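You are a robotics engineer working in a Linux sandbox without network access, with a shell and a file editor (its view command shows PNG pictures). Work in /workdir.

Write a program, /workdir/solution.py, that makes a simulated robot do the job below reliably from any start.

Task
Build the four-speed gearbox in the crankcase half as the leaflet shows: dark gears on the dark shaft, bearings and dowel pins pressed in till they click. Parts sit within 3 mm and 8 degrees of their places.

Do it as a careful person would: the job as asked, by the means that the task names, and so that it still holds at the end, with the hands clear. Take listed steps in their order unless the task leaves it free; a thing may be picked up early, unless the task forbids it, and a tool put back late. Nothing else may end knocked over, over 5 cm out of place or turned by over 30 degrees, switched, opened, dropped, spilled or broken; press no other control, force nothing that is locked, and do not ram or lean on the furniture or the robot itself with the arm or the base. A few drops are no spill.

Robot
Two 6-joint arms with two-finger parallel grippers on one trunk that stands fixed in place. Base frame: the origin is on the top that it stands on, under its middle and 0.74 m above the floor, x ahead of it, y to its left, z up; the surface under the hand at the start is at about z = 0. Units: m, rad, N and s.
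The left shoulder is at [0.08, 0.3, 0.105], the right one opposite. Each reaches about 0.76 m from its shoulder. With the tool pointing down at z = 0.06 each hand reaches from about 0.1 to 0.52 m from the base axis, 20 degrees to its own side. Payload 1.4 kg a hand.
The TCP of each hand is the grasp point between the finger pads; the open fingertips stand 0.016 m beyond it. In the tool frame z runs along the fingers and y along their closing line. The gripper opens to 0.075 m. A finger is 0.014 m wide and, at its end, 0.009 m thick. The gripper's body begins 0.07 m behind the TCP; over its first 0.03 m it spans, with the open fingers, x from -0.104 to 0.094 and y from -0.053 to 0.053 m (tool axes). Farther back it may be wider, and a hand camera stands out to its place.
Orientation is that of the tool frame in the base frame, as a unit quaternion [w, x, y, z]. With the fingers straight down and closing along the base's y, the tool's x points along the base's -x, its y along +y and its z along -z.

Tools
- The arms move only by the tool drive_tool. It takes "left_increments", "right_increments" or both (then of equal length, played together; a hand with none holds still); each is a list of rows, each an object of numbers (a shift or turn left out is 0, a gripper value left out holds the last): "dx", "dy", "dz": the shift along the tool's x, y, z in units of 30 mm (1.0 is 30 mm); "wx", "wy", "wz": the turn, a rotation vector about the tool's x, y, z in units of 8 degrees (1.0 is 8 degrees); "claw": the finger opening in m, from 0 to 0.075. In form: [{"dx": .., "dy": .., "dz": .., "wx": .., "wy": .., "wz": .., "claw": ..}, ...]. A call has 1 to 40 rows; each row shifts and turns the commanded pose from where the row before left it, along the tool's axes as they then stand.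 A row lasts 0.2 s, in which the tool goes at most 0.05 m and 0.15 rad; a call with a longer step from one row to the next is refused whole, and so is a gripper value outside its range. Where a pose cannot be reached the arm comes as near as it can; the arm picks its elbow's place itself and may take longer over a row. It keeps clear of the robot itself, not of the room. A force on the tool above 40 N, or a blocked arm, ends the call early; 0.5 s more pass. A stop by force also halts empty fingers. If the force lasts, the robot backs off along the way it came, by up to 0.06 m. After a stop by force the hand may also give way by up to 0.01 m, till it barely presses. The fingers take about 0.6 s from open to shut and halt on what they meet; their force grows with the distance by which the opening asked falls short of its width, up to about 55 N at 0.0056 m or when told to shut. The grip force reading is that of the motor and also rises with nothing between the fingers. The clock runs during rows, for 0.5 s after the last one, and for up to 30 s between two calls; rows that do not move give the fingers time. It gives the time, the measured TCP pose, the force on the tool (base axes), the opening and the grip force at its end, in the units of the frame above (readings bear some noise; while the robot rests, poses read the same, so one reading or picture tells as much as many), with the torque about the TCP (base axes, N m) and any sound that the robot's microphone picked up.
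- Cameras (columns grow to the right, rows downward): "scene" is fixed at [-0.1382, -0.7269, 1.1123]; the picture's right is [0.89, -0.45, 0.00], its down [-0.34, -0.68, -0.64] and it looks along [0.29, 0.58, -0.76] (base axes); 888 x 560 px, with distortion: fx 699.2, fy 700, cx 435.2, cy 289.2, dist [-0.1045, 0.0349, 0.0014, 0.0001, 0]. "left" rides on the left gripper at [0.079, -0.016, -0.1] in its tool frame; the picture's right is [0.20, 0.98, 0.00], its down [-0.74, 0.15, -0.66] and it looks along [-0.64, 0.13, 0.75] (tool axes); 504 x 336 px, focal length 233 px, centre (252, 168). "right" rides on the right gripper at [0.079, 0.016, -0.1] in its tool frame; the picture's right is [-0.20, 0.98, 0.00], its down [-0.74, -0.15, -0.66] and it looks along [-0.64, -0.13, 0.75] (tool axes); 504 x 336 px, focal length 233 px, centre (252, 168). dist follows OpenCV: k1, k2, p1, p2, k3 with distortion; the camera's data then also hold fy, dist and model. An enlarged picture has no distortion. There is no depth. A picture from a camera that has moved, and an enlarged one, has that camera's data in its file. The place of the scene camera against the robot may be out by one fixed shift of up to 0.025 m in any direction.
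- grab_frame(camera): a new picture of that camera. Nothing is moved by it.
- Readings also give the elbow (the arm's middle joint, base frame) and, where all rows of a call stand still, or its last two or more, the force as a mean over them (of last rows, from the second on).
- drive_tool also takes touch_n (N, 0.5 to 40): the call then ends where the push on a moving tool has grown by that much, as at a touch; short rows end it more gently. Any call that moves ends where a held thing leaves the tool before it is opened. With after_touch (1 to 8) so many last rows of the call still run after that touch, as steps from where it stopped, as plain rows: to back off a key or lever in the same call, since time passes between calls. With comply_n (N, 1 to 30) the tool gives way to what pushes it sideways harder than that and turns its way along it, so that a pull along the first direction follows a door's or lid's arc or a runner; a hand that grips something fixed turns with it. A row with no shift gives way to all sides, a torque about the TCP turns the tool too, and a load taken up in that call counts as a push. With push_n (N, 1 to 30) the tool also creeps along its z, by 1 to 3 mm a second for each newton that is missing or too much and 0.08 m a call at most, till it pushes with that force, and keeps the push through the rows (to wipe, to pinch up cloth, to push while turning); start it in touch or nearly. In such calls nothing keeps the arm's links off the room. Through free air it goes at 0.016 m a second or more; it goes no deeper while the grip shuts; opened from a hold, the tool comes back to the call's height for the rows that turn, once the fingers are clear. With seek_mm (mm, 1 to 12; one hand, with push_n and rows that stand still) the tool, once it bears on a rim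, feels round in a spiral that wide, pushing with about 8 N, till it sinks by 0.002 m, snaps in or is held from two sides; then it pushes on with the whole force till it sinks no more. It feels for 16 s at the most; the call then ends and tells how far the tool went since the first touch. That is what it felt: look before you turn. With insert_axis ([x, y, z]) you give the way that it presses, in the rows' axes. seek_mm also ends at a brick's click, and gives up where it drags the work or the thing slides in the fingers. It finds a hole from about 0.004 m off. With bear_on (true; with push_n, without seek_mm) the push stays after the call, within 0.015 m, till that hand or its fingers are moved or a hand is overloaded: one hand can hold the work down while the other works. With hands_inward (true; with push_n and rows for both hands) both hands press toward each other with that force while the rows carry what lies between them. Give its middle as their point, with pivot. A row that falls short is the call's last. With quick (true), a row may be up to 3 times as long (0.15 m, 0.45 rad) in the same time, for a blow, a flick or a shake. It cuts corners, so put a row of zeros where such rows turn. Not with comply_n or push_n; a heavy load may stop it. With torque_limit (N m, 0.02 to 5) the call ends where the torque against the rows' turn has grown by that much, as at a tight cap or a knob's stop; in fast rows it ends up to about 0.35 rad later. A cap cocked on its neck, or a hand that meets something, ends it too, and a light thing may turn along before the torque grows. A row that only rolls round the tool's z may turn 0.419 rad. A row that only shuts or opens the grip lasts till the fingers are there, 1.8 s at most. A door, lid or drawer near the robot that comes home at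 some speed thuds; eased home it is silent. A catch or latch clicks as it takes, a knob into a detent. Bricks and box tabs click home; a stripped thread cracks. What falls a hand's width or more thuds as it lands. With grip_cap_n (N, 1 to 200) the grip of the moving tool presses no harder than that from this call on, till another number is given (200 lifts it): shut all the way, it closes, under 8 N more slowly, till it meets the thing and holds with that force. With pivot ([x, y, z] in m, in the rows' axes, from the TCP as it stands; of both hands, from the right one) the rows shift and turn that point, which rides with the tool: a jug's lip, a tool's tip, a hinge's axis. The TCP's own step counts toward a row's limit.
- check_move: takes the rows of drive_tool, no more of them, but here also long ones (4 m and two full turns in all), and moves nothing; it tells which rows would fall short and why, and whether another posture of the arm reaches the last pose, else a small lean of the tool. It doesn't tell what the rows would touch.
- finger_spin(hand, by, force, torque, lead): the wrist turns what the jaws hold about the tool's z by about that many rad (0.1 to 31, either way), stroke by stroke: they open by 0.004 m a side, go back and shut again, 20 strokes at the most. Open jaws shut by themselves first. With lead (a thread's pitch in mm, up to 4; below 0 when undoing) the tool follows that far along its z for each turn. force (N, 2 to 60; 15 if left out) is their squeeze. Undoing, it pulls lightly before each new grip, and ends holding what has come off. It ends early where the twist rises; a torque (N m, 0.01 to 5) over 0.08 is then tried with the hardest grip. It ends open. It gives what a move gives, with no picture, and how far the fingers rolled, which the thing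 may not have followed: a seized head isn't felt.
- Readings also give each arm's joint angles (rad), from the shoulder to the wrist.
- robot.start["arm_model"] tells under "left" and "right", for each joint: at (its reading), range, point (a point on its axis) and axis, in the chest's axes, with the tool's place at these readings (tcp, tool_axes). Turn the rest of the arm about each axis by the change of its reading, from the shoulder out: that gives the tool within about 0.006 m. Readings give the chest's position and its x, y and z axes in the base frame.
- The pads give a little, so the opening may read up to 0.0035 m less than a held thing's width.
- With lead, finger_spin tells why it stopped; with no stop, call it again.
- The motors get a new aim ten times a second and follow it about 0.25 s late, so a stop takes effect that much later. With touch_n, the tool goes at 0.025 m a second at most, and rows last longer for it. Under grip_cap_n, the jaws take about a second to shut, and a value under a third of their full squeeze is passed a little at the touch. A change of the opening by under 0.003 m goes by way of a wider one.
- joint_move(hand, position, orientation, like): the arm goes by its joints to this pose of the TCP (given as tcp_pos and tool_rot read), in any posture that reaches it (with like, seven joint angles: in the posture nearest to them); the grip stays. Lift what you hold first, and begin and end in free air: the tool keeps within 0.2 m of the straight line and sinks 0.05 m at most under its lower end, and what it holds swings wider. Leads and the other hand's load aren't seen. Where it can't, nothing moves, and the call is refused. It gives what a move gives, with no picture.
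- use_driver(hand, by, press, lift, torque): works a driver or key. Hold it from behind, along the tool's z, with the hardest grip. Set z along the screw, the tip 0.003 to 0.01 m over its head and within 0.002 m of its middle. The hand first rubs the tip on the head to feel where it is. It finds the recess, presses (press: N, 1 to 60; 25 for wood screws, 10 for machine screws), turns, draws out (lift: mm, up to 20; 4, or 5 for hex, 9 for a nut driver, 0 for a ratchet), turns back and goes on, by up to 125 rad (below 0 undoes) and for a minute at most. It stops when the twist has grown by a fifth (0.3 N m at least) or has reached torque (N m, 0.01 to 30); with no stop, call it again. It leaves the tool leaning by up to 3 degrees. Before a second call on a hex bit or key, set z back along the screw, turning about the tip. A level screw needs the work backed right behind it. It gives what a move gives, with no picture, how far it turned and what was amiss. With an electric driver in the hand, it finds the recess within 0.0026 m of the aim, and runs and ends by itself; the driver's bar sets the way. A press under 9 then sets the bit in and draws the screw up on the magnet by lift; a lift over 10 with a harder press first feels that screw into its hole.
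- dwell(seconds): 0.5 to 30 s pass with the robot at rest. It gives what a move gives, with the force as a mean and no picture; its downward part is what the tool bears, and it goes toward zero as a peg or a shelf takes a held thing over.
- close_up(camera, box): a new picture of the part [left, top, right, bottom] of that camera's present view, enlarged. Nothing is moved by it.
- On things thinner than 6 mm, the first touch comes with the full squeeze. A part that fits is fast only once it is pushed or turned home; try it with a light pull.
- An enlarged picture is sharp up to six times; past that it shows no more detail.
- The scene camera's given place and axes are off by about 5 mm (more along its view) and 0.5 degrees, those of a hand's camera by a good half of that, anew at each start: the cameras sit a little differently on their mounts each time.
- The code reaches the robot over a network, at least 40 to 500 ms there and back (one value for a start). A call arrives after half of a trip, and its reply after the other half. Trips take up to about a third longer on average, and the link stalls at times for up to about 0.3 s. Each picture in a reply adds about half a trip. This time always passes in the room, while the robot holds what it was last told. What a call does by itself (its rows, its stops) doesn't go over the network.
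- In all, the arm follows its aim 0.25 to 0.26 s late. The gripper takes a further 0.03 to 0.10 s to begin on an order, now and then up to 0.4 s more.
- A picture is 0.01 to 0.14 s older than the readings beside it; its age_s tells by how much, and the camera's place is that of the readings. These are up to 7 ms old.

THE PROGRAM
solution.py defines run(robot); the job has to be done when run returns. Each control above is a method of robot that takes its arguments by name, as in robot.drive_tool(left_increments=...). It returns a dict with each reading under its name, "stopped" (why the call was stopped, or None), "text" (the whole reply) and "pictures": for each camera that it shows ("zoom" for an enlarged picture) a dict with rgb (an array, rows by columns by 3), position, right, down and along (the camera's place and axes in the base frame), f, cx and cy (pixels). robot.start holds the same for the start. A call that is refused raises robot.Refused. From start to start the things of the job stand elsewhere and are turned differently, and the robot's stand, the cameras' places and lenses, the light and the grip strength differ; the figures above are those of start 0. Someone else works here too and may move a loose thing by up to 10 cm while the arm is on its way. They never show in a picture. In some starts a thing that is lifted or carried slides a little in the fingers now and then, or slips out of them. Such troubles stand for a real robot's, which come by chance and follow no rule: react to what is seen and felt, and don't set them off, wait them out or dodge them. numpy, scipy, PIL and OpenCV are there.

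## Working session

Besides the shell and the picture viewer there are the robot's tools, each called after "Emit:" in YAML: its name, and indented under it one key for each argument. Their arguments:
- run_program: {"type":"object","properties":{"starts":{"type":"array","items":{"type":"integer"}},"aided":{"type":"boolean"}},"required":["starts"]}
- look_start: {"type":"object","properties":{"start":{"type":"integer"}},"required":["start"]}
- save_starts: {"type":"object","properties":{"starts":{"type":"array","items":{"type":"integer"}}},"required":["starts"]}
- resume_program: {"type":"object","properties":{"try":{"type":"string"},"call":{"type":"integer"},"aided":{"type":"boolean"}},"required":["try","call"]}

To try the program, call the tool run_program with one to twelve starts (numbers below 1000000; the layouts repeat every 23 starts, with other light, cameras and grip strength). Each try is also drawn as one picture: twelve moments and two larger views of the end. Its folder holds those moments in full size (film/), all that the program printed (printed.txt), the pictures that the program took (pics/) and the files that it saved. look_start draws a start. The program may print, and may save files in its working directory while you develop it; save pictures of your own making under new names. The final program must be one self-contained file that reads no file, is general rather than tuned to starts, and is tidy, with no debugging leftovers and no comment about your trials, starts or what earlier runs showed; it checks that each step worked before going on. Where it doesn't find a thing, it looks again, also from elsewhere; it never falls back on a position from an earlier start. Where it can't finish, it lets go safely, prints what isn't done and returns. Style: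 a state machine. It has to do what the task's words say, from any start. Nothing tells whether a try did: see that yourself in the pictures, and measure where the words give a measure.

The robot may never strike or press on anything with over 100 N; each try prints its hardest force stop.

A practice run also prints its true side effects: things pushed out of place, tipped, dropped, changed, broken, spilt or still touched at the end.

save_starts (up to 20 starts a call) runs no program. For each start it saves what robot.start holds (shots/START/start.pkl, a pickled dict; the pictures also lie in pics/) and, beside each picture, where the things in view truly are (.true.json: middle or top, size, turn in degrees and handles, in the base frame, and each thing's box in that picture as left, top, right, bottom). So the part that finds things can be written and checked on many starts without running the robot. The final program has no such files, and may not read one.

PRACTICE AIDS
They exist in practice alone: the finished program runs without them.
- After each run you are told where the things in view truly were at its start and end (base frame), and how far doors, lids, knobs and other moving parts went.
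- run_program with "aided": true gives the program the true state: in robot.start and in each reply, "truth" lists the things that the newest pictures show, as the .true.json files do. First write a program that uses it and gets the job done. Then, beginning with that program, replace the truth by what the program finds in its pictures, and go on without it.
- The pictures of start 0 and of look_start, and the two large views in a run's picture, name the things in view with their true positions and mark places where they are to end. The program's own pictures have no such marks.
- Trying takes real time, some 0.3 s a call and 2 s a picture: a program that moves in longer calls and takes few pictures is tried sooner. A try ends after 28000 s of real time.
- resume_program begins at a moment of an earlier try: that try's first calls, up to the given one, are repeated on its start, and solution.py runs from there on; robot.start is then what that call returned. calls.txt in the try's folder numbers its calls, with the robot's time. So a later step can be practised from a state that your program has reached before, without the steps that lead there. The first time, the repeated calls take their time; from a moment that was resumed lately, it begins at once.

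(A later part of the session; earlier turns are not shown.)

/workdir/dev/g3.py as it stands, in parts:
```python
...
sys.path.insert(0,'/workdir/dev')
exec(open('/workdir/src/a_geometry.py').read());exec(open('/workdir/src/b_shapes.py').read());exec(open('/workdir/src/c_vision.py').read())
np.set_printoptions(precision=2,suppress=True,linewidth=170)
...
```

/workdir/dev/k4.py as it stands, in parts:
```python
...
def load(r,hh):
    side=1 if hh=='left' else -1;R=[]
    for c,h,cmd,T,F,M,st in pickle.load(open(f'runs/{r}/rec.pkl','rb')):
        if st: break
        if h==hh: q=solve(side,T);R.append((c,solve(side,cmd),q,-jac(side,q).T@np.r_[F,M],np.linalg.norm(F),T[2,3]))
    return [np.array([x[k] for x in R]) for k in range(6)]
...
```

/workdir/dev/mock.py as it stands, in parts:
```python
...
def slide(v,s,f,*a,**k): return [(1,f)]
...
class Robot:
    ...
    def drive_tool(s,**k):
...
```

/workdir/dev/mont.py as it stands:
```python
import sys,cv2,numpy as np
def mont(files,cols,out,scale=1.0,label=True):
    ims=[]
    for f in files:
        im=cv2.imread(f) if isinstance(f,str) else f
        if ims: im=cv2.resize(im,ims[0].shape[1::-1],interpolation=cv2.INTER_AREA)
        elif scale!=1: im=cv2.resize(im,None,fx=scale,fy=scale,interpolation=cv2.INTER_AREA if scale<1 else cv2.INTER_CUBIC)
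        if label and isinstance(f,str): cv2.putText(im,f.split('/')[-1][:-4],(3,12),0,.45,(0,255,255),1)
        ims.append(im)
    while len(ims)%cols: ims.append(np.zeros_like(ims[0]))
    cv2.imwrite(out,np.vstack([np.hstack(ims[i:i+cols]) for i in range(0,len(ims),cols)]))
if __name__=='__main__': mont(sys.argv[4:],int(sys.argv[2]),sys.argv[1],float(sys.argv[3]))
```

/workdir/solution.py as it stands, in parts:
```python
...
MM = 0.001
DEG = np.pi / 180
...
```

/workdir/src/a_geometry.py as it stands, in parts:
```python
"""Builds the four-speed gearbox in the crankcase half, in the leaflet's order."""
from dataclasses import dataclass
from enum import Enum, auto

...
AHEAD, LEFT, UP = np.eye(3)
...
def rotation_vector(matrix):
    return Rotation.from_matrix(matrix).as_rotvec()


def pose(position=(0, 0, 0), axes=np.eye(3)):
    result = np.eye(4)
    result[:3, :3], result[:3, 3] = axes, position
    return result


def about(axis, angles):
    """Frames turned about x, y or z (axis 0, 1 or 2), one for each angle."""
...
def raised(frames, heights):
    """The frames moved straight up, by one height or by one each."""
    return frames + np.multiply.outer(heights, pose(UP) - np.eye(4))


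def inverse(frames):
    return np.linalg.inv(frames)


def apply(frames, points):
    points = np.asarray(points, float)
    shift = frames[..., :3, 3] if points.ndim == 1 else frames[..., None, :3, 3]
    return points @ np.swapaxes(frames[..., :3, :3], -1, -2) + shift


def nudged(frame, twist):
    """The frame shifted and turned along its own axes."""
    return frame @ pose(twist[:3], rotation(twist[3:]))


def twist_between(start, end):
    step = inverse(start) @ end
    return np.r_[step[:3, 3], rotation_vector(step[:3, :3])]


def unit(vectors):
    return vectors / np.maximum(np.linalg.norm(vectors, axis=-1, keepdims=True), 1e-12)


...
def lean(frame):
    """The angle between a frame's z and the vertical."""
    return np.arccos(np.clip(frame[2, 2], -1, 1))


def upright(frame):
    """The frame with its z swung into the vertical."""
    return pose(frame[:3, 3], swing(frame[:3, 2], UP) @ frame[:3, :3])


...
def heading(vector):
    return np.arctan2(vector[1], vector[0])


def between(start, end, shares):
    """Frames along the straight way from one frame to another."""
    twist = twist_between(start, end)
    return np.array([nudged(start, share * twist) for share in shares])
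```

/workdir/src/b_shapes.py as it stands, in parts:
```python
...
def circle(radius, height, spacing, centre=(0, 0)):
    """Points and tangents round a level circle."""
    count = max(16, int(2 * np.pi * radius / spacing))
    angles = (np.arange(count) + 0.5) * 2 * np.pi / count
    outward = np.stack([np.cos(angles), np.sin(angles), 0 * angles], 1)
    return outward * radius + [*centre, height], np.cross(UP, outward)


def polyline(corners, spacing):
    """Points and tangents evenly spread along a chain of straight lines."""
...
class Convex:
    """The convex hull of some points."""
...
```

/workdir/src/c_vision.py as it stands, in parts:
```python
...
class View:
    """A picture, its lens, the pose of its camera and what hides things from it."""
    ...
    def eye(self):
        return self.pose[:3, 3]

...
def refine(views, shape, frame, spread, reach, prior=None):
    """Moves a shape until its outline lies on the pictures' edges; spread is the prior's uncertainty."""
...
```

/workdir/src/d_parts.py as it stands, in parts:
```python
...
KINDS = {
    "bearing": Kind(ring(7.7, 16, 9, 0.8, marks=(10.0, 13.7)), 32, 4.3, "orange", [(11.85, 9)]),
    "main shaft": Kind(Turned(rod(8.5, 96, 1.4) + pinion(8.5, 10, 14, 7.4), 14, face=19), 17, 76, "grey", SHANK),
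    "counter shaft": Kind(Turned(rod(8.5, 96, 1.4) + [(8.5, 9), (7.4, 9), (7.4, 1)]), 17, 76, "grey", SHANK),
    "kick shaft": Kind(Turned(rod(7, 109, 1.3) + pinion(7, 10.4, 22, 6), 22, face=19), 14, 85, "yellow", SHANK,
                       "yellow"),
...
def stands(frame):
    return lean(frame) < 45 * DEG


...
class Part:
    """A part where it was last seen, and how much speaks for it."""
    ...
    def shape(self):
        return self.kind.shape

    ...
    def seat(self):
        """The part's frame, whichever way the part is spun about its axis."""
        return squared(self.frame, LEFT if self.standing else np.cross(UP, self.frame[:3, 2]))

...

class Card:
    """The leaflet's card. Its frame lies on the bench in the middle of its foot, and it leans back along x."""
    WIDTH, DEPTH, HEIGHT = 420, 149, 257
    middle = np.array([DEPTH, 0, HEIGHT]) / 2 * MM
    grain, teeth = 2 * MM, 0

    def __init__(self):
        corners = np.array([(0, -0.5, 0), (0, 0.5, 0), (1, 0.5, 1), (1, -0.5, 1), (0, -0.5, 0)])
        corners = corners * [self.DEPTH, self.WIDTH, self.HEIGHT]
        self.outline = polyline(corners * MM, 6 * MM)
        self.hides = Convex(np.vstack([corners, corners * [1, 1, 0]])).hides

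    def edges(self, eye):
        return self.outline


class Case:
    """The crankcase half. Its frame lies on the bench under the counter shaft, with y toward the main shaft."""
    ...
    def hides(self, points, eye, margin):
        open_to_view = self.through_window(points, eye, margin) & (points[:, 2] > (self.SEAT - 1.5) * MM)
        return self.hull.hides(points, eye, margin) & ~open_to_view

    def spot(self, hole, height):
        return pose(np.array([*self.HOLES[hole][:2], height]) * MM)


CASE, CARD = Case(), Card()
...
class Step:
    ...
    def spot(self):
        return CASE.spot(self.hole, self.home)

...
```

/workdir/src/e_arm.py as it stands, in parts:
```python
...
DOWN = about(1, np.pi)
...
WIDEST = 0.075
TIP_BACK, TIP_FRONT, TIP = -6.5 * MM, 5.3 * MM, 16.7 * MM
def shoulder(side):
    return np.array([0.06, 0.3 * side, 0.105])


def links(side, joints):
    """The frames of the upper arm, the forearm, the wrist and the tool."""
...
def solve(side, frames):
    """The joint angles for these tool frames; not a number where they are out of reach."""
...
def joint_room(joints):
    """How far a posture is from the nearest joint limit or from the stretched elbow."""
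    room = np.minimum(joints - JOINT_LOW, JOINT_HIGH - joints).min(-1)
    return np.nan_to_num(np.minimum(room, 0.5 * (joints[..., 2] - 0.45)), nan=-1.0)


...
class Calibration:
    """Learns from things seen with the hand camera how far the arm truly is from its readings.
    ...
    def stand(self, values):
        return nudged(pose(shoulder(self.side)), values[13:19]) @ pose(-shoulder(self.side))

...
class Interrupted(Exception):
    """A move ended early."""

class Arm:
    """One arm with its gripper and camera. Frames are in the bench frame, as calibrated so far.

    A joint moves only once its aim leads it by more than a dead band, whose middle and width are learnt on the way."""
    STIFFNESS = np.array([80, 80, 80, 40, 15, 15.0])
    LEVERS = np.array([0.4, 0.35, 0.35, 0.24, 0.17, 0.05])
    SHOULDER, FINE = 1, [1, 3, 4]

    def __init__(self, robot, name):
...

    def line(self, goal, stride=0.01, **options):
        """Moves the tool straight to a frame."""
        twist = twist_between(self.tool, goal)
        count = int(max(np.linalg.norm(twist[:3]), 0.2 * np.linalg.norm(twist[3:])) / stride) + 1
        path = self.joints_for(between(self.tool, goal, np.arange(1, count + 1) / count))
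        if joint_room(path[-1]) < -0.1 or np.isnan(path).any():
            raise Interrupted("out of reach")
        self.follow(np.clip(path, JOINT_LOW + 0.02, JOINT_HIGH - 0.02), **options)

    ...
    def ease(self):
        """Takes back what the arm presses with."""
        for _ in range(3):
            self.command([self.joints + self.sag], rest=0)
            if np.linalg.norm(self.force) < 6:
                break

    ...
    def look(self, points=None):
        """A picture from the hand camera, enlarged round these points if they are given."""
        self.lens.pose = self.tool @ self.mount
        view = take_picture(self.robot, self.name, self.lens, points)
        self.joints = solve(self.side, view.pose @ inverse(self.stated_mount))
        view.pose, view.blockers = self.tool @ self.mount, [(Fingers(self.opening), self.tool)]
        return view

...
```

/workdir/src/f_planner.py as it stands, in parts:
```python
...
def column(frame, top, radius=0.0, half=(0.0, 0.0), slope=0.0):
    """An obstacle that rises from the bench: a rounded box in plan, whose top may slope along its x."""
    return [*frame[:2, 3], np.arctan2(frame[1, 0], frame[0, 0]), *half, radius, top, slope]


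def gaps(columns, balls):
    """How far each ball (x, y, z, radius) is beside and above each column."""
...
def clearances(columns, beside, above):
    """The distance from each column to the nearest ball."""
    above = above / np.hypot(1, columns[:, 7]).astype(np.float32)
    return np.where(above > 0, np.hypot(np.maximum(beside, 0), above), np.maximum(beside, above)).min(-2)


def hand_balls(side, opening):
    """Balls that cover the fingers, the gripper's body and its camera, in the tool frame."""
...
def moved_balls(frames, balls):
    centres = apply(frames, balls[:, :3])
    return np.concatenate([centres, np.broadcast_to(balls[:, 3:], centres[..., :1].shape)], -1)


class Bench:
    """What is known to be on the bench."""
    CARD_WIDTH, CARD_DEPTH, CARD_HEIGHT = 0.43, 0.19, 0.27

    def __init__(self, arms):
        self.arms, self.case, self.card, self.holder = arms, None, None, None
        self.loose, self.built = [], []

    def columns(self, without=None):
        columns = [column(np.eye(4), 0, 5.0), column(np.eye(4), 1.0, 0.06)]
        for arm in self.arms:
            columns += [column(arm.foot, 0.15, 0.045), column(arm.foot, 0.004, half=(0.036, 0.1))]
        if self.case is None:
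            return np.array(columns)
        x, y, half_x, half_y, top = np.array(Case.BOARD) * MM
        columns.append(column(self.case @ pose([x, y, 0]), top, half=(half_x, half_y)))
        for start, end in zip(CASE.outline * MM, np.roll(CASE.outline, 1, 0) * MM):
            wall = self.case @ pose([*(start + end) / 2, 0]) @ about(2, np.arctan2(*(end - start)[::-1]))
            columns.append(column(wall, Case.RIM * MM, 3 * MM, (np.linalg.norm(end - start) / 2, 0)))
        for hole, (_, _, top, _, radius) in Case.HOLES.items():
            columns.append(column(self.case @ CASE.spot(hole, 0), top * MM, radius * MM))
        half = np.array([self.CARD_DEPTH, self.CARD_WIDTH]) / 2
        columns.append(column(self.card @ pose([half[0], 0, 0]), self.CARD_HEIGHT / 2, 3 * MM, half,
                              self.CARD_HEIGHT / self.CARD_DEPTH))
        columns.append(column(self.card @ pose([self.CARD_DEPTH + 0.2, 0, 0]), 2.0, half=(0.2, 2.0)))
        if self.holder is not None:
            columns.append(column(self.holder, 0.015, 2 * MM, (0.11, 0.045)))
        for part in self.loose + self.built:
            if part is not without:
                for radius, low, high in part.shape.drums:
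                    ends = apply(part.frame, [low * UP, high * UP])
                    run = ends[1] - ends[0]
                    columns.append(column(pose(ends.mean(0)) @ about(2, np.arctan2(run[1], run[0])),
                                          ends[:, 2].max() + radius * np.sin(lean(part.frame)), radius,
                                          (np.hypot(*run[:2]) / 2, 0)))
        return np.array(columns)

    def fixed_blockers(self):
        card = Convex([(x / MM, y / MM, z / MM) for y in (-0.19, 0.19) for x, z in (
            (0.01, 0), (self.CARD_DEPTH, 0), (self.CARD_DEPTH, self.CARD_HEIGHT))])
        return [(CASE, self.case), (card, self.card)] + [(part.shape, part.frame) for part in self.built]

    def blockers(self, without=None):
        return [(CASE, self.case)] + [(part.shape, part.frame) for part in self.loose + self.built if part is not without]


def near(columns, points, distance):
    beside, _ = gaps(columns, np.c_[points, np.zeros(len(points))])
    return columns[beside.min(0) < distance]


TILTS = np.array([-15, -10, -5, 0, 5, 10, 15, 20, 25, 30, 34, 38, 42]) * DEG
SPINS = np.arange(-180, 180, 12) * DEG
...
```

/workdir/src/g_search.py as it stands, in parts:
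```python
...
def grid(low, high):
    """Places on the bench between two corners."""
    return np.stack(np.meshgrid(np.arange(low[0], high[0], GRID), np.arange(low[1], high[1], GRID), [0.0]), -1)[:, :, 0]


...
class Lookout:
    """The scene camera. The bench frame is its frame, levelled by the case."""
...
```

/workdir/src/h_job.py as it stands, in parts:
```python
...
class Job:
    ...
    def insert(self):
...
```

View /workdir/dev/a.png

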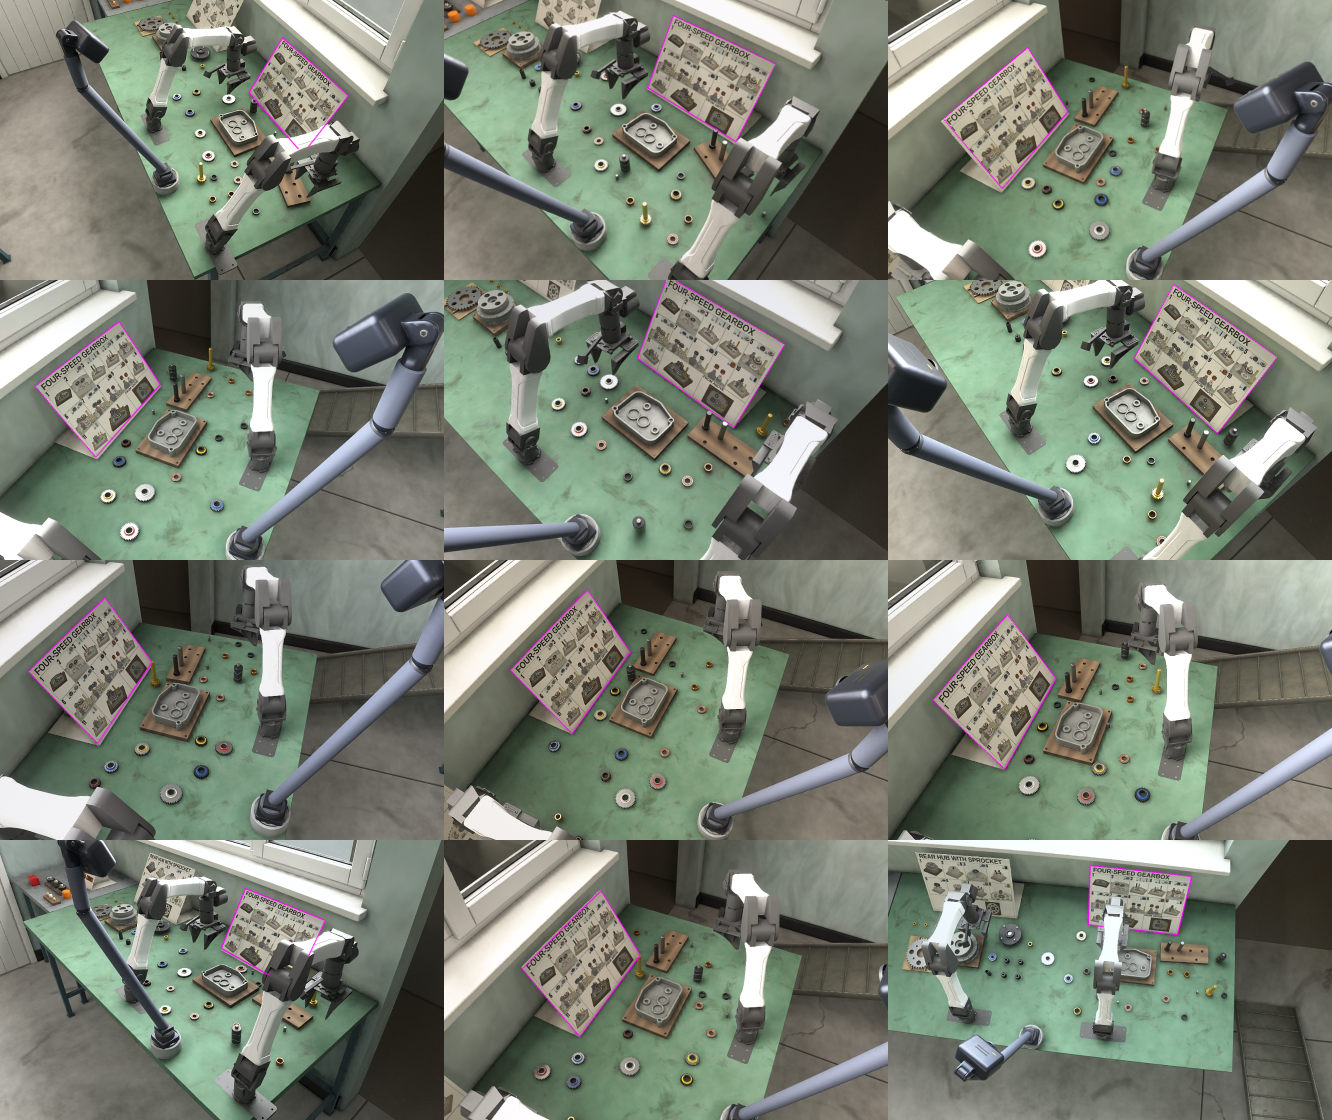

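```bash
cd /workdir/dev; cat > x12.py <<'E'
from common import *
cases=pickle.load(open('cases.pkl','rb'))
def find_card(view,case,C):
    starts=[pose(case[:3,3]+[x,y,0]) for x in (0.14,0.175,0.21) for y in np.arange(-0.06,0.07,0.03)]
    hits=sorted((h for f in starts for h in slide(view,C,f,0.025,3,level=True)),key=lambda h:-h[0])
    fits=[refine([view],C,f,[0.02,0.02,8*MM,0.6*DEG,1*DEG,2*DEG],r) for _,f in hits[:10] for r in (4,8)]
    return sorted(fits,key=lambda f:-f.quality)
for i in range(12):
    class R: start=pickle.load(open(f'/workdir/shots/{i}/start.pkl','rb'))
    R.grab_frame=lambda s,camera:dict(pictures={camera:R.start['pictures'][camera]})
    r=R();arms=[Arm(r,'left'),Arm(r,'right')];lk=Lookout(r,arms,None);v=lk.look();raw=v.pose
    T=[t for f in glob.glob(f'/workdir/shots/{i}/pics/*.true.json') for t in json.load(open(f))['things'] if 'leaf' in t['name'] or 'card' in t['name']]
    F0=find_card(v,pose([*cases[i][:2,3],0]),CARD)
    f=refine([v],CASE,cases[i],Lookout.CASE_SPREAD,4);case=upright(raised(f.frame,-f.frame[2,3]));v.pose=case@inverse(f.frame)@v.pose
    F=find_card(v,case,CARD)
    s=lambda g:f"{g.quality:.2f} {(g.frame[:3,3]*1000).round()} {np.degrees(rotation_vector(g.frame[:3,:3])).round(1)}"
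    print(i,'raw',s(F0[0]),'lev',s(F[0]),'casez',(f.frame[2,3]*1000).round(1),np.degrees(f.frame[:2,2]).round(1),[(t['centre'],t.get('size')) for t in T][:1])
E
python3 x12.py
```

```text
0 raw 0.79 [555. 112.  13.] [-0.1  0.3  1. ] lev 0.78 [555. 111.  13.] [-0.2  0.4  1. ] casez 0.2 [-0.2 -0.2] []
1 raw 0.93 [535.  97.  15.] [-0.4  0.7 -0. ] lev 0.93 [535.  97.  15.] [-0.5  0.7 -0. ] casez 0.3 [ 0.  -0.1] []
2 raw 0.90 [ 497. -214.   10.] [ 0.6  0.8 -0.7] lev 0.90 [ 497. -214.   15.] [ 0.5  0.8 -0.7] casez -5.5 [ 0.1 -0.1] []
3 raw 0.93 [ 562. -271.    8.] [1.1 0.2 0.7] lev 0.93 [ 562. -271.   15.] [0.7 0.3 0.7] casez -7.6 [-0.1 -0.5] []
4 raw 0.93 [530.  82.  24.] [ 0.   0.8 -2.2] lev 0.93 [530.  82.  13.] [-0.4  0.9 -2.2] casez 10.5 [-0.2 -0.4] []
5 raw 0.96 [541.  92.  17.] [-0.1  0.2 -1.2] lev 0.95 [541.  92.  13.] [-0.3  0.4 -1.2] casez 2.7 [-0.3 -0.1] []
6 raw 0.80 [ 587. -309.   15.] [-1.2 -0.8  0.5] lev 0.89 [ 567. -290.   17.] [0.4 0.3 1.8] casez 12.3 [-0.5  0.4] []
7 raw 0.94 [ 550. -296.   16.] [-0.3  0.9  0.3] lev 0.94 [ 549. -296.   12.] [0.2 0.9 0.2] casez 4.4 [-0.   0.5] []
8 raw 0.94 [ 528. -284.    7.] [ 0.7  0.2 -0.1] lev 0.95 [ 529. -284.   13.] [ 0.4  0.4 -0.1] casez -6.9 [-0.2 -0.4] []
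9 raw 0.86 [552. 107.  13.] [-0.4 -0.3 -0.7] lev 0.85 [553. 108.  15.] [-0.5 -0.2 -0.6] casez -2.3 [-0.2 -0.1] []
10 raw 0.92 [ 535. -253.   13.] [ 1.   0.2 -1. ] lev 0.93 [ 535. -252.   15.] [ 0.7  0.4 -0.9] casez -2.2 [-0.4 -0.5] []
11 raw 0.94 [ 540. -370.    5.] [ 0.1  1.  -0.1] lev 0.94 [ 540. -370.    5.] [ 0.   1.  -0.1] casez -0.7 [-0.  -0.1] []
```

```bash
cd /workdir; cat > dev/ed.py <<'E'
def sub(path, old, new, count=1):
    s=open(path).read(); assert old in s, (path, old); open(path,'w').write(s.replace(old,new,count))
def cut(path, start, end, new):
    s=open(path).read(); a=s.index(start); b=s.index(end,a) if end else len(s); open(path,'w').write(s[:a]+new+s[b:])
E
python3 - <<'E'
import sys; sys.path.insert(0,'dev')
from ed import *
cut('src/d_parts.py','class Card:','    def edges(self, eye):\n        return self.outline','''class Card:
    """The leaflet's card. Its frame lies on the bench under the middle of its lower edge; it leans back along x."""
    WIDTH, DEPTH, LOW, HIGH = 420, 151, 14, 270
    middle = np.array([DEPTH, 0, LOW + HIGH]) / 2 * MM
    grain, teeth = 2 * MM, 0

    def __init__(self):
        left, right = ([(0, y, self.LOW), (self.DEPTH, y, self.HIGH)] for y in (self.WIDTH / 2, -self.WIDTH / 2))
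        corners = np.array([*left, *right[::-1], left[0]])
        self.outline = polyline(corners * MM, 6 * MM)
        self.hides = Convex(np.vstack([corners, corners * [1, 1, 0]])).hides

''')
p='src/e_arm.py'
cut(p,'class Arm:','    def line(self','''def row(twist):
    return dict(zip(("dx", "dy", "dz", "wx", "wy", "wz"), map(float, twist / np.repeat([0.03, 8 * DEG], 3))))


class Arm:
    """One arm with its gripper and camera. Frames are in the bench frame, as calibrated so far.

    A joint moves only once its aim leads it by more than a dead band, whose middle and width are learnt on the way."""
    STIFFNESS = np.array([80, 80, 80, 40, 15, 15.0])
    LEVERS = np.array([0.4, 0.35, 0.35, 0.24, 0.17, 0.05])
    PROBES = 1e-6 * np.vstack([np.zeros(6), np.eye(6)])
    SHOULDER, FINE = 1, [1, 3, 4]

    def __init__(self, robot, name):
        self.robot, self.name, self.side = robot, name, 1 if name == "left" else -1
        self.calibration = Calibration(self.side)
        self.clicked, self.load = False, 0.0
        self.note(robot.start)
        self.commanded = self.reading
        self.sag, self.band = np.array([0, -4, -3, 0, 0, 0]) * 1e-3, np.array([5, 19, 15, 14, 11, 10]) * 1e-3
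        self.lens = View(robot.start["pictures"][name])
        self.stated_mount = inverse(self.commanded) @ self.lens.pose
        self.mount = self.stated_mount

    def note(self, reply):
        w, x, y, z = reply[self.name + "_tool_rot"]
        self.joints = solve(self.side, pose(reply[self.name + "_tcp_pos"], Rotation.from_quat([x, y, z, w]).as_matrix()))
        self.posture = list(map(float, reply[self.name + "_joint angles"]))
        self.opening = reply[self.name + "_gripper_width"]
        self.force = np.array(reply.get(self.name + "_mean force") or reply[self.name + "_wrist_force"])
        self.clicked = self.clicked or "snap" in str(reply.get("heard")) or "click" in str(reply.get("heard"))

    @property
    def reading(self):
        return links(self.side, self.joints)[-1]

    @property
    def tool(self):
        return self.calibration.tool(self.joints)

    @property
    def aim(self):
        return solve(self.side, self.commanded)

    @property
    def foot(self):
        return self.calibration.stand(self.calibration.values) @ pose(shoulder(self.side))

    def joints_for(self, frames):
        return self.calibration.joints(frames)

    def slopes(self, point):
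        """How a point of the tool moves with each joint."""
        places = apply(self.calibration.tool(self.joints + self.PROBES), point)
        return (places[1:] - places[0]) / 1e-6

    def balanced(self, joints):
        """The aim that holds a posture against sag and load, in the middle of the dead bands."""
        heights = links(self.side, joints + self.PROBES)[-1][:, 2, 3]
        return joints + self.sag + self.load * (heights[1:] - heights[0]) / 1e-6 / self.STIFFNESS

    def anchor(self):
        """Makes the present pose the commanded one, which the robot changes untold where it stops or falls short."""
        reading = self.reading
        x, y, z, w = Rotation.from_matrix(reading[:3, :3]).as_quat().tolist()
        with suppress(self.robot.Refused):
            self.note(self.robot.joint_move(hand=self.name, position=reading[:3, 3].tolist(), orientation=[w, x, y, z],
                                            like=self.posture))
            self.commanded = reading

    def reaches(self, frame):
        """Asks the robot whether it would go straight to a frame."""
        twist = twist_between(self.commanded, links(self.side, self.joints_for(frame))[-1])
        return "fall short" not in self.robot.check_move(**{self.name + "_increments": [row(twist)]})["text"]

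    def send(self, rows):
        reply = self.robot.drive_tool(**{self.name + "_increments": rows})
        self.note(reply)
        if reply["stopped"]:
            self.commanded = self.reading
            raise Interrupted(reply["stopped"])

    def command(self, aims, opening=None, rest=1):
        """Takes the commanded pose through these joint postures, in steps as fine as the robot takes them."""
        rows, commanded = [], self.commanded
        for end in links(self.side, np.array(aims))[-1]:
            twist = twist_between(commanded, end)
            count = int(max(np.linalg.norm(twist[:3]) / 0.049, np.linalg.norm(twist[3:]) / 0.148)) + 1
            for station in between(commanded, end, np.arange(1, count + 1) / count):
                step = twist_between(commanded, station).round(4)
                commanded = nudged(commanded, step)
                rows.append((row(step), commanded))
        rows += [({}, commanded) for _ in range(rest)]
        if opening is not None:
            rows[0][0]["claw"] = float(min(opening, WIDEST))
        for first in range(0, len(rows), 40):
            batch = rows[first:first + 40]
            try:
                self.send([increments for increments, _ in batch])
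            except self.robot.Refused as refusal:
                raise Interrupted(str(refusal)) from refusal
            self.commanded = batch[-1][1]

    def follow(self, path, opening=None, rest=1, free=True, leading=None):
        """Drives through postures, leading each joint by its dead band; free tells that nothing is touched."""
        start = last = self.joints
        if leading is None:
            leading = np.clip((self.aim - self.balanced(start)) / self.band, -1, 1)
        aims, turn = [], start
        for joints in path:
            turn = np.where((joints - last) * (last - turn) < 0, last, turn)
            leading = np.clip(leading + (joints - last) * self.LEVERS / (0.3 * MM), -1, 1)
            aims.append(self.balanced(joints) + self.band * leading)
            last = joints
        self.command(aims, opening, rest)
        if free:
            surprise = np.clip(last - self.joints, -0.008, 0.008) * (np.abs(leading) == 1)
            moved = (self.joints - turn) * leading > 0.004
            stuck = ~moved & (surprise * leading > 0.003)
            self.sag = np.clip(self.sag + 0.3 * surprise * (moved | stuck), -0.025, 0.025)
            self.band = np.clip(self.band + 0.1 * surprise * leading * moved, 0.002, 0.03)

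''')
sub(p,'self.command([self.joints + self.sag], rest=0)','self.command([self.balanced(self.joints)], rest=0)')
sub(p,'''        if joint_room(path[-1]) < -0.1 or np.isnan(path).any():''','''        if np.isnan(path).any() or joint_room(path[-1]) < -0.1:''')
sub('src/a_geometry.py','from dataclasses import dataclass\n','from contextlib import suppress\nfrom dataclasses import dataclass\n')

p='src/f_planner.py'
sub(p,"np.arctan2(frame[1, 0], frame[0, 0]), *half","heading(frame[:2, 0]), *half")
cut(p,'class Bench:','def near(','''class Bench:
    """What is known to be on the bench."""

    def __init__(self):
        self.case = self.card = self.holder = None
        self.arms, self.loose, self.built = [], [], []

    def columns(self, without=None):
        """All obstacles, the bench itself first. The robot keeps its hands farther from itself than touching needs."""
        columns = [column(np.eye(4), 0, 5.0), column(np.eye(4), 1.0, 0.055)]
        for arm in self.arms:
            columns += [column(arm.foot, 0.2, 0.068), column(arm.foot, 0.004, half=(0.036, 0.1))]
        if self.case is None:
            return np.array(columns)
        x, y, half_x, half_y, top = np.array(Case.BOARD) * MM
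        columns.append(column(self.case @ pose([x, y, 0]), top, half=(half_x, half_y)))
        for start, end in zip(CASE.outline * MM, np.roll(CASE.outline, 1, 0) * MM):
            wall = self.case @ pose([*(start + end) / 2, 0]) @ about(2, heading(end - start))
            columns.append(column(wall, Case.RIM * MM, 3 * MM, (np.linalg.norm(end - start) / 2, 0)))
        for hole, (_, _, top, _, radius) in Case.HOLES.items():
            columns.append(column(self.case @ CASE.spot(hole, 0), top * MM, radius * MM))
        columns.append(column(self.card @ pose(CARD.middle), CARD.middle[2] + 0.01, 5 * MM,
                              (Card.DEPTH / 2 * MM, Card.WIDTH / 2 * MM), (Card.HIGH - Card.LOW) / Card.DEPTH))
        columns.append(column(self.card @ pose([Card.DEPTH * MM + 0.22, 0, 0]), 2.0, half=(0.2, 2.0)))
        if self.holder is not None:
            columns.append(column(self.holder, 0.015, 2 * MM, (0.11, 0.045)))
        for part in self.loose + self.built:
            if part is not without:
                for radius, low, high in part.shape.drums:
                    ends = apply(part.frame, [low * UP, high * UP])
                    run = ends[1] - ends[0]
                    columns.append(column(pose(ends.mean(0)) @ about(2, heading(run)),
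                                          ends[:, 2].max() + radius * np.sin(lean(part.frame)), radius,
                                          (np.hypot(*run[:2]) / 2, 0)))
        return np.array(columns)

    def room(self, places, without=None):
        """How far each of these places is from the nearest obstacle."""
        return gaps(self.columns(without)[1:], np.c_[places, np.zeros(len(places))])[0].min(1)

    def fixed_blockers(self):
        return [(CASE, self.case), (CARD, self.card)] + [(part.shape, part.frame) for part in self.built]

    def blockers(self, without=None):
        return [(CASE, self.case)] + [(part.shape, part.frame) for part in self.loose + self.built if part is not without]


''')
cut(p,'TILTS = np',None,'''def clearance(bench, frames, balls, without=None):
    """For each of these tool frames, the distance from the balls to the nearest obstacle."""
    columns = near(bench.columns(without), frames[:, :3, 3], 0.17)
    return np.array([clearances(columns, *gaps(columns, moved_balls(frame, balls))).min() for frame in frames])


# ---------------------------------------------------------------- ways through the air

def aloft(arm, frame, height, radius=1.0, pivot=np.zeros(3)):
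    """The joints that bring a point of a tool frame up to a height and in to a radius, pitched outward as needed."""
    point = apply(frame, pivot)
    outward = (point - shoulder(arm.side)) * [1, 1, 0]
    place = point - unit(outward) * max(np.linalg.norm(outward) - radius, 0) + max(height - point[2], 0) * UP
    facing = about(2, heading(outward))
    joints = arm.joints_for(pose(place) @ facing @ about(1, -np.arange(0, 80, 2) * DEG) @ facing.T @ pose(-point) @ frame)
    return joints[np.argmax(np.minimum(joint_room(joints), 0.04))]


def ascent(arm, frame, height, pivot):
    """Postures that take a point of a tool frame straight up to a height."""
    start = apply(frame, pivot)[2]
    return [aloft(arm, frame, level, pivot=pivot) for level in np.linspace(start, max(height, start), 6)[1:]]


def paced(arm, stations, strides):
    """Postures along a path, one for each row; each station has a longest stride, toward which the pace eases."""
    frames = links(arm.side, stations)[-1]
    shifts = np.linalg.norm(np.diff(frames[:, :3, 3], axis=0), axis=1)
    turns = np.linalg.norm(np.diff(frames[:, :3, :3], axis=0), axis=(1, 2)) / np.sqrt(2)
    ways = np.r_[0, np.cumsum(np.maximum(shifts, 0.31 * turns) + 1e-9)]
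    fine = np.linspace(0, ways[-1], 200)
    paces = np.minimum((strides + 0.7 * np.abs(fine[:, None] - ways)).min(1), 0.036)
    rows = np.cumsum(fine[1] / paces)
    stops = np.interp(np.linspace(0, rows[-1], int(rows[-1]) + 2)[1:], rows, fine)
    return np.stack([np.interp(stops, ways, angles) for angles in stations.T], 1)


def route(arm, bench, goal, balls, pivot):
    """A path to the goal posture that takes a point of the tool up, across above all loose things and down again."""
    ends = np.array([arm.tool, arm.calibration.tool(goal)])
    points = apply(ends, pivot)
    hang = (points[:, 2] - apply(ends, balls[:, :3])[..., 2].min(1)).max()
    heights = [0.135 + hang, 0.165 + hang, 0.2 + hang]
    if np.linalg.norm((points[1] - points[0])[:2]) < 0.05:
        heights.insert(0, points[:, 2].max())
    best, best_slack = None, -np.inf
    for height, radius in [(height, radius) for height in heights for radius in (1.0, 0.33)]:
        up, down = (ascent(arm, frame, height, pivot) for frame in ends)
        corners = [up[-1], *(aloft(arm, frame, height, radius, pivot) for frame in ends), down[-1]]
        across = [np.linspace(start, end, count, endpoint=False)[1:]
                  for start, end, count in zip(corners, corners[1:], (5, 20, 5))]
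        stations = np.vstack([arm.joints, *up, across[0], corners[1], across[1], corners[2], across[2], *down[::-1], goal])
        if np.isnan(stations).any():
            continue
        frames = arm.calibration.tool(stations)
        clear = clearance(bench, frames, balls)
        distances = np.linalg.norm(frames[:, None, :3, 3] - ends[:, :3, 3], axis=-1)
        slack = (clear - np.minimum((clear[[0, -1]] - 3 * MM + 0.15 * distances).min(1), 0.025)).min()
        if slack > best_slack:
            strides = np.maximum(0.6 * clear, 8 * MM)
            strides[[0, -1]] = 8 * MM
            best, best_slack = paced(arm, stations, strides), slack
        if slack >= 0:
            break
    if best is None:
        raise Interrupted("no way there")
    return best


def vantage(arm, point, height, turn=0.0):
    """A posture from which the hand camera overlooks the bench round a point, from a side given by turn."""
    outward = (point - shoulder(arm.side)) * [1, 1, 0]
    place = shoulder(arm.side) * [1, 1, 0] + unit(outward) * np.clip(np.linalg.norm(outward), 0.28, 0.53)
    return aloft(arm, pose(place) @ about(2, heading(outward) + turn) @ pose([-0.13, 0, 0]) @ DOWN, height)
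''')
E
cat > src/g_choice.py <<'E'
# ---------------------------------------------------------------- choosing how to handle a part

TILTS = np.array([-15, -10, -5, 0, 5, 10, 15, 20, 25, 30, 34, 38, 42]) * DEG
SPINS = np.arange(-180, 180, 12) * DEG
PICK_PLAY, RELEASE_PLAY, MARGIN = 7 * MM, 4 * MM, 2.2 * MM
LOOK_RISE, HOVER = 22 * MM, 5.5 * MM
AWKWARD, HOPELESS = 9.0, 60.0


def fingertips_at(point, tilt):
    """The tool frame that is tilted from straight down and has the lowest edge of its fingertips level with a point."""
    across = (-0.5 + 6 * np.sin(tilt)) * MM
    corner = max((TIP_BACK - across) * np.sin(tilt), (TIP_FRONT - across) * np.sin(tilt))
    return pose(point + corner * UP) @ about(1, -tilt) @ DOWN @ pose([-across, 0, -TIP])


def holds_of(part):
    """The poses in the tool frame that the part can have when it is gripped as it rests."""
    kind = part.kind
    if part.standing:
        return np.array([inverse(fingertips_at(kind.grip * UP, tilt)) for tilt in TILTS])
    point = apply(kind.lying, max(kind.grip + 2 * MM, kind.shape.height / 2) * UP)
    point[2] = max(point[2] - 9 * MM, 2.4 * MM)
    return np.array([inverse(pose(point) @ about(2, turn) @ fingertips_at(np.zeros(3), tilt)) @ kind.lying
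                     for turn in (0, np.pi) for tilt in TILTS[TILTS >= 0]])


def pressing_holds(kind):
    """The same for a part whose top the lowest edge of the fingertips touches."""
    edges = np.interp(TILTS, [-4 * DEG, 4 * DEG], [TIP_BACK, TIP_FRONT])
    return np.array([inverse(pose(kind.shape.height * UP) @ about(1, -tilt) @ DOWN @ pose([-edge, 0, -TIP]))
                     for tilt, edge in zip(TILTS, edges)])


def pick_rise(part):
    """How far above its grip the hand stops to look at a part."""
    return (part.shape.height - part.kind.grip if part.standing else 2 * part.shape.radius) + LOOK_RISE


def pick_opening(kind):
    return min(kind.width + 2 * PICK_PLAY, WIDEST)


@dataclass
class Rating:
    """For each hold and each spin of a part: its frame, the cost, and how far above that frame the hand must stop."""
    frames: np.ndarray
    cost: np.ndarray
    short: np.ndarray


def rate(hand, seat, holds, opening, rise, sights, without=None, allowed=0.0):
    """Rates the ways of holding a part at its seat; the hand must be free to rise, and should see the sights."""
    seats = seat @ about(2, SPINS if stands(seat) else np.array([0, np.pi]))
    frames = seats @ inverse(holds)[:, None]
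    joints = hand.joints_for(frames)
    room = np.minimum(joint_room(joints), joint_room(hand.joints_for(raised(frames, rise))))
    for barred in hand.barred:
        room[np.linalg.norm((frames - barred)[..., :3, :] * [1, 1, 1, 20], axis=(-1, -2)) < 0.6] = -1
    cost, short = np.full(room.shape, np.inf), np.zeros(room.shape)
    columns, balls = near(hand.bench.columns(without), seat[None, :3, 3], 0.22), hand_balls(hand.side, opening)
    blockers = [(shape, inverse(frame)) for shape, frame in hand.bench.blockers(without)
                if np.linalg.norm(frame[:2, 3] - seat[:2, 3]) < 0.15]
    for index in zip(*np.nonzero(room > 0.03)):
        beside, above = gaps(columns, moved_balls(frames[index], balls))
        stops = [max(0.0, np.where(beside < margin, margin - above, 0).max()) for margin in (MARGIN, 0.0)]
        if stops[1] > allowed:
            continue
        tight = stops[0] > allowed
        short[index] = stops[int(tight)]
        crowding = np.exp(-clearances(columns, beside, above + short[index]) / (6 * MM)).sum()
        camera = raised(frames[index], rise) @ hand.mount
        bearings = apply(inverse(camera), sights)
        hidden = np.any([(np.abs(bearings[:, :2]) > bearings[:, 2:] * [1.0, 0.68]).any(1)] + [
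            shape.hides(apply(back, sights), apply(back, camera[:3, 3]), -MM) for shape, back in blockers], 0)
        folded = np.exp((joints[index][2] - 2.5) / 0.1)
        twisted = (joints[index][5] / 2.5) ** 2 + (joints[index][4] - np.pi / 2) ** 2
        cost[index] = (3 * crowding + 10 * tight + short[index] / (8 * MM) + 4 * hidden.mean() + folded + twisted
                       + 2 * np.exp(-room[index] / 0.06))
    return Rating(seats, cost, short)


def rate_loose(hand, part, holds, without, allowed=1.5 * MM):
    """Rates picking a part from where it rests on the bench, or setting it down there."""
    sights = apply(part.frame, circle(part.shape.drums[0][0], part.shape.height, np.inf)[0])
    return rate(hand, part.seat, holds, pick_opening(part.kind), pick_rise(part), sights, without, allowed)


def rate_step(hand, step, holds):
    """Rates putting a part into its place in the case."""
    mouth = apply(CASE.spot(step.hole, step.entry), circle(8 * MM, 0, np.inf)[0])
    sights = apply(hand.bench.case, np.vstack([mouth, CASE.rim[0][::20]]))
    allowed = 0.03 if step.threaded else step.depth - 0.5 * MM if step.pressed else 2 * MM
    return rate(hand, hand.bench.case @ step.spot, holds, KINDS[step.kind].width + 2 * RELEASE_PLAY,
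                step.depth + LOOK_RISE, sights, allowed=allowed)


@dataclass
class Plan:
    """Which hand takes which part, how the part is spun and held there, and the stop on the bench if it needs one."""
    hand: Arm
    part: Part
    spin: np.ndarray
    hold: np.ndarray
    cost: float
    stop: Part = None

    @property
    def pick(self):
        return self.part.seat @ self.spin @ inverse(self.hold)


def combine(hand, part, holds, pick, put):
    """The cheapest plan that picks and puts with one and the same hold."""
    tilts = np.array([np.pi - lean(hold) for hold in holds]) * np.sign(holds[:, 0, 2])
    costs = pick.cost.min(1) + put.cost.min(1) + part.standing * ((tilts - 8 * DEG) / (18 * DEG)) ** 2
    best = np.argmin(costs)
    return Plan(hand, part, inverse(part.seat) @ pick.frames[np.argmin(pick.cost[best])], holds[best], costs[best])


def stops_for(bench, part):
    """The part as it could be set down on free places between the arms; a lying one also turned in steps."""
    case = bench.case[:3, 3]
    places = grid((0.18, case[1] - 0.35), (0.44, case[1] + 0.35))[::4, ::4].reshape(-1, 3)
    reach = np.array([np.linalg.norm(places - arm.foot[:3, 3], axis=1) for arm in bench.arms])
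    span = part.shape.radius if part.standing else part.shape.height / 2
    costs = reach.max(0) + (reach.min(0) < 0.19) + np.exp((span - bench.room(places, part)) / 0.02)
    stops = []
    for _ in range(3):
        place = places[np.argmin(costs)]
        costs = np.where(np.linalg.norm(places - place, axis=1) < 0.05, np.inf, costs)
        stops.append(Part(part.name, pose(place), part.evidence))
        if not part.standing:
            stops += [Part(part.name, pose(place) @ turn @ part.kind.lying, part.evidence)
                      for turn in about(2, np.arange(0, 360, 30) * DEG)]
    return stops


def drop_allowed(part):
    """From how high a part may be let go on the bench."""
    return 0.025 if part.standing and not part.kind.tall else 2.5 * MM


def plan_step(bench, step, parts, current):
    """The best way to bring one of these parts to its place, if need be by way of a stop on the bench."""
    puts = {}

    def direct(hand, part, without):
        holds = holds_of(part)
        if (hand, part.standing) not in puts:
            puts[hand, part.standing] = rate_step(hand, step, holds)
        return combine(hand, part, holds, rate_loose(hand, part, holds, without), puts[hand, part.standing])
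    plans = [direct(hand, part, part) for hand in bench.arms for part in parts]
    for part in parts if min(plan.cost for plan in plans) > AWKWARD else []:
        holds = holds_of(part)
        picks = {hand: rate_loose(hand, part, holds, part) for hand in bench.arms}
        for stop in stops_for(bench, part):
            onward = min(direct(hand, stop, part).cost for hand in bench.arms)
            for hand, pick in picks.items():
                plan = combine(hand, part, holds, pick, rate_loose(hand, stop, holds, part, drop_allowed(stop)))
                plan.cost, plan.stop = 0.6 * plan.cost + onward + 3, stop
                plans.append(plan)
    return min(plans, key=lambda plan: plan.cost + 0.5 * (plan.hand is not current))
E
git init -q . 2>/dev/null; mv src/g_search.py src/h_search.py; mv src/h_job.py src/j_job.py; rm -rf .git; ls src; cat dev/ins.py | head -20; grep -h -A3 "CHECK" runs/012_start0/log.txt | grep fit | grep -v Case | cut -c1-110
```

```text
a_geometry.py
b_shapes.py
c_vision.py
d_parts.py
e_arm.py
f_planner.py
g_choice.py
h_search.py
j_job.py
import sys,re,glob
for r in sorted(glob.glob(f'/workdir/runs/{sys.argv[1]}*')):
    print(r.split('/')[-1]);st=None;out=''
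    for l in open(r+'/log.txt'):
        l=re.sub(r'\[ ','[',re.sub(' +',' ',l.strip()));w=l.split(' ')
        if len(w)<3: continue
        if w[2].isupper() and w[2] not in('TEXT','EXC'): st=w[2]
        if w[2]=='CHOOSE':
            if out: print(out)
            out=w[0]+' '+' '.join(w[3:]).replace("'",'').replace(' gear','')
        if w[2]=='plan': out+=' '+w[3][0]+(' RELAY' if 'relay' in l else '')+' t%s s%s'%(re.search(r'tilt (\S+)',l).group(1).split('.')[0],re.search(r'short (\S+)',l).group(1).split('.')[0])
        if w[2] in('SEARCH','PRESS','RETIRE'): out+=' '+w[2]
        if st=='ENTER' and w[2]=='lower' and 'aim -' in l: out+=' '+re.search(r'\[.*?\]',l).group(0)+'F%.0f'%float(l.split('F')[1].strip().strip('[]').split()[-1])
        if st=='INSERT' and w[2]=='height': out+=' h'+w[3]
        if w[2]=='bear' and 'True' in l: out+=' click'+w[3]
        if w[2]=='EXC': out+=f' EXC@{w[0]}:'+st+l.split('(',1)[1][:50]
        if st=='CHECK' and w[2]=='truth': out+=' T'+re.search(r'tilt (\S+)',l).group(1)+re.search(r'z (\[.*?\])',l).group(1).replace('.','')
    print(out)
  83  188.0   fit bearing q0.64 n223 d [-0.  -0.2  1.2] [-0.1 -0.3 -2.6] at [378.8 164.8  27.2] z [-0.3  0.1]
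 119  247.6   fit bearing q0.65 n223 d [-0.  -0.2  1.2] [-0.   0.1 -1.4] at [378.6 124.4  27.2] z [0.1 0. ]
 219  383.9   fit main shaft q0.76 n139 d [-0.2 -0.4 -1.1] [0.5 2.  5. ] at [378.6 164.6  24.9] z [1.4 1.5]
 219  383.9   fit main shaft q0.74 n143 d [ 0.1 -0.  -0.1] [0.2 0.8 1.3] at [378.9 165.   25.9] z [0.8 0.7]
 266  448.0   fit counter shaft q0.74 n156 d [0.5 0.7 0.7] [-0.1  0.1 15.7] at [379.2 125.2  26.7] z [0.1 0.1]
 266  448.0   fit counter shaft q0.74 n155 d [ 0.1 -0.   0.3] [ -0.5   0.  -21.8] at [378.8 124.5  26.3] z [0.
 296  500.2   fit white bright gear q0.80 n241 d [0.1 0.1 0.9] [ 0.1 -0.   0.2] at [378.8 124.6  35.9] z [-0.1
 328  546.2   fit kick shaft q0.77 n271 d [ 0.1 -0.4 -0.4] [ 0.2 -0.2 16.4] at [378.7  77.1  25.6] z [ 0.2 -0.
 360  598.2   fit red dark gear q0.65 n158 d [-0.6  0.1  1.6] [-0.4  0.9 -1. ] at [378.2 165.1  51.6] z [ 0.5 
 385  639.4   fit red bright gear q0.78 n162 d [-0.7 -0.3  1.4] [-0.7 -0.2 10. ] at [378.  124.2  51.4] z [-0.
 447  740.9   fit yellow dark gear q0.71 n212 d [0.3 0.3 1.7] [-0.1  0.2 -0.6] at [379.1 165.4  66.7] z [ 0.1 
 475  786.2   fit yellow bright gear q0.77 n173 d [-0.6  0.7  1.6] [-0.5  0.3 11.5] at [378.1 125.2  66.6] z [
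 511  842.9   fit blue dark gear q0.73 n231 d [-0.2  0.3  1.5] [-0.   0.3 12.8] at [378.6 165.3  81.5] z [ 0.2
 556  910.9   fit blue bright gear q0.73 n192 d [0.6 1.  1. ] [-0.3 -0.1 13.3] at [379.3 125.5  81. ] z [0.3 0
 599  971.9   fit spacer ring q0.79 n111 d [-0.2 -0.4  0.9] [0.7 0.2 5.5] at [378.6 164.6  95.9] z [ 0.2 -0.7]
 680 1088.0   fit spacer ring q0.75 n105 d [-0.   1.4  0.7] [-0.3 -0.4 -3.3] at [378.6 125.9  95.7] z [-0.3 -0
 752 1193.2   fit bronze bush q0.84 n126 d [-0.1 -0.5  1. ] [ 0.1  0.2 -1.8] at [378.7 164.5 106. ] z [ 0.1 -0
 787 1244.8   fit bronze bush q0.82 n118 d [-0.3  1.3  1. ] [0.1 0.1 0.7] at [378.4 125.9 106. ] z [ 0.1 -0.1]
 835 1310.3   fit shift drum q0.68 n201 d [-0.4  0.2 -1.5] [-0.3  1.8 -3.8] at [426.4 152.9  24.5] z [1.8 0.1]
 888 1384.6   fit dowel pin q0.52 n102 d [-0.1 -0.   1.3] [ 0.1 -0.2 25.8] at [348.8 214.9  42.3] z [-0.1 -0.1
```

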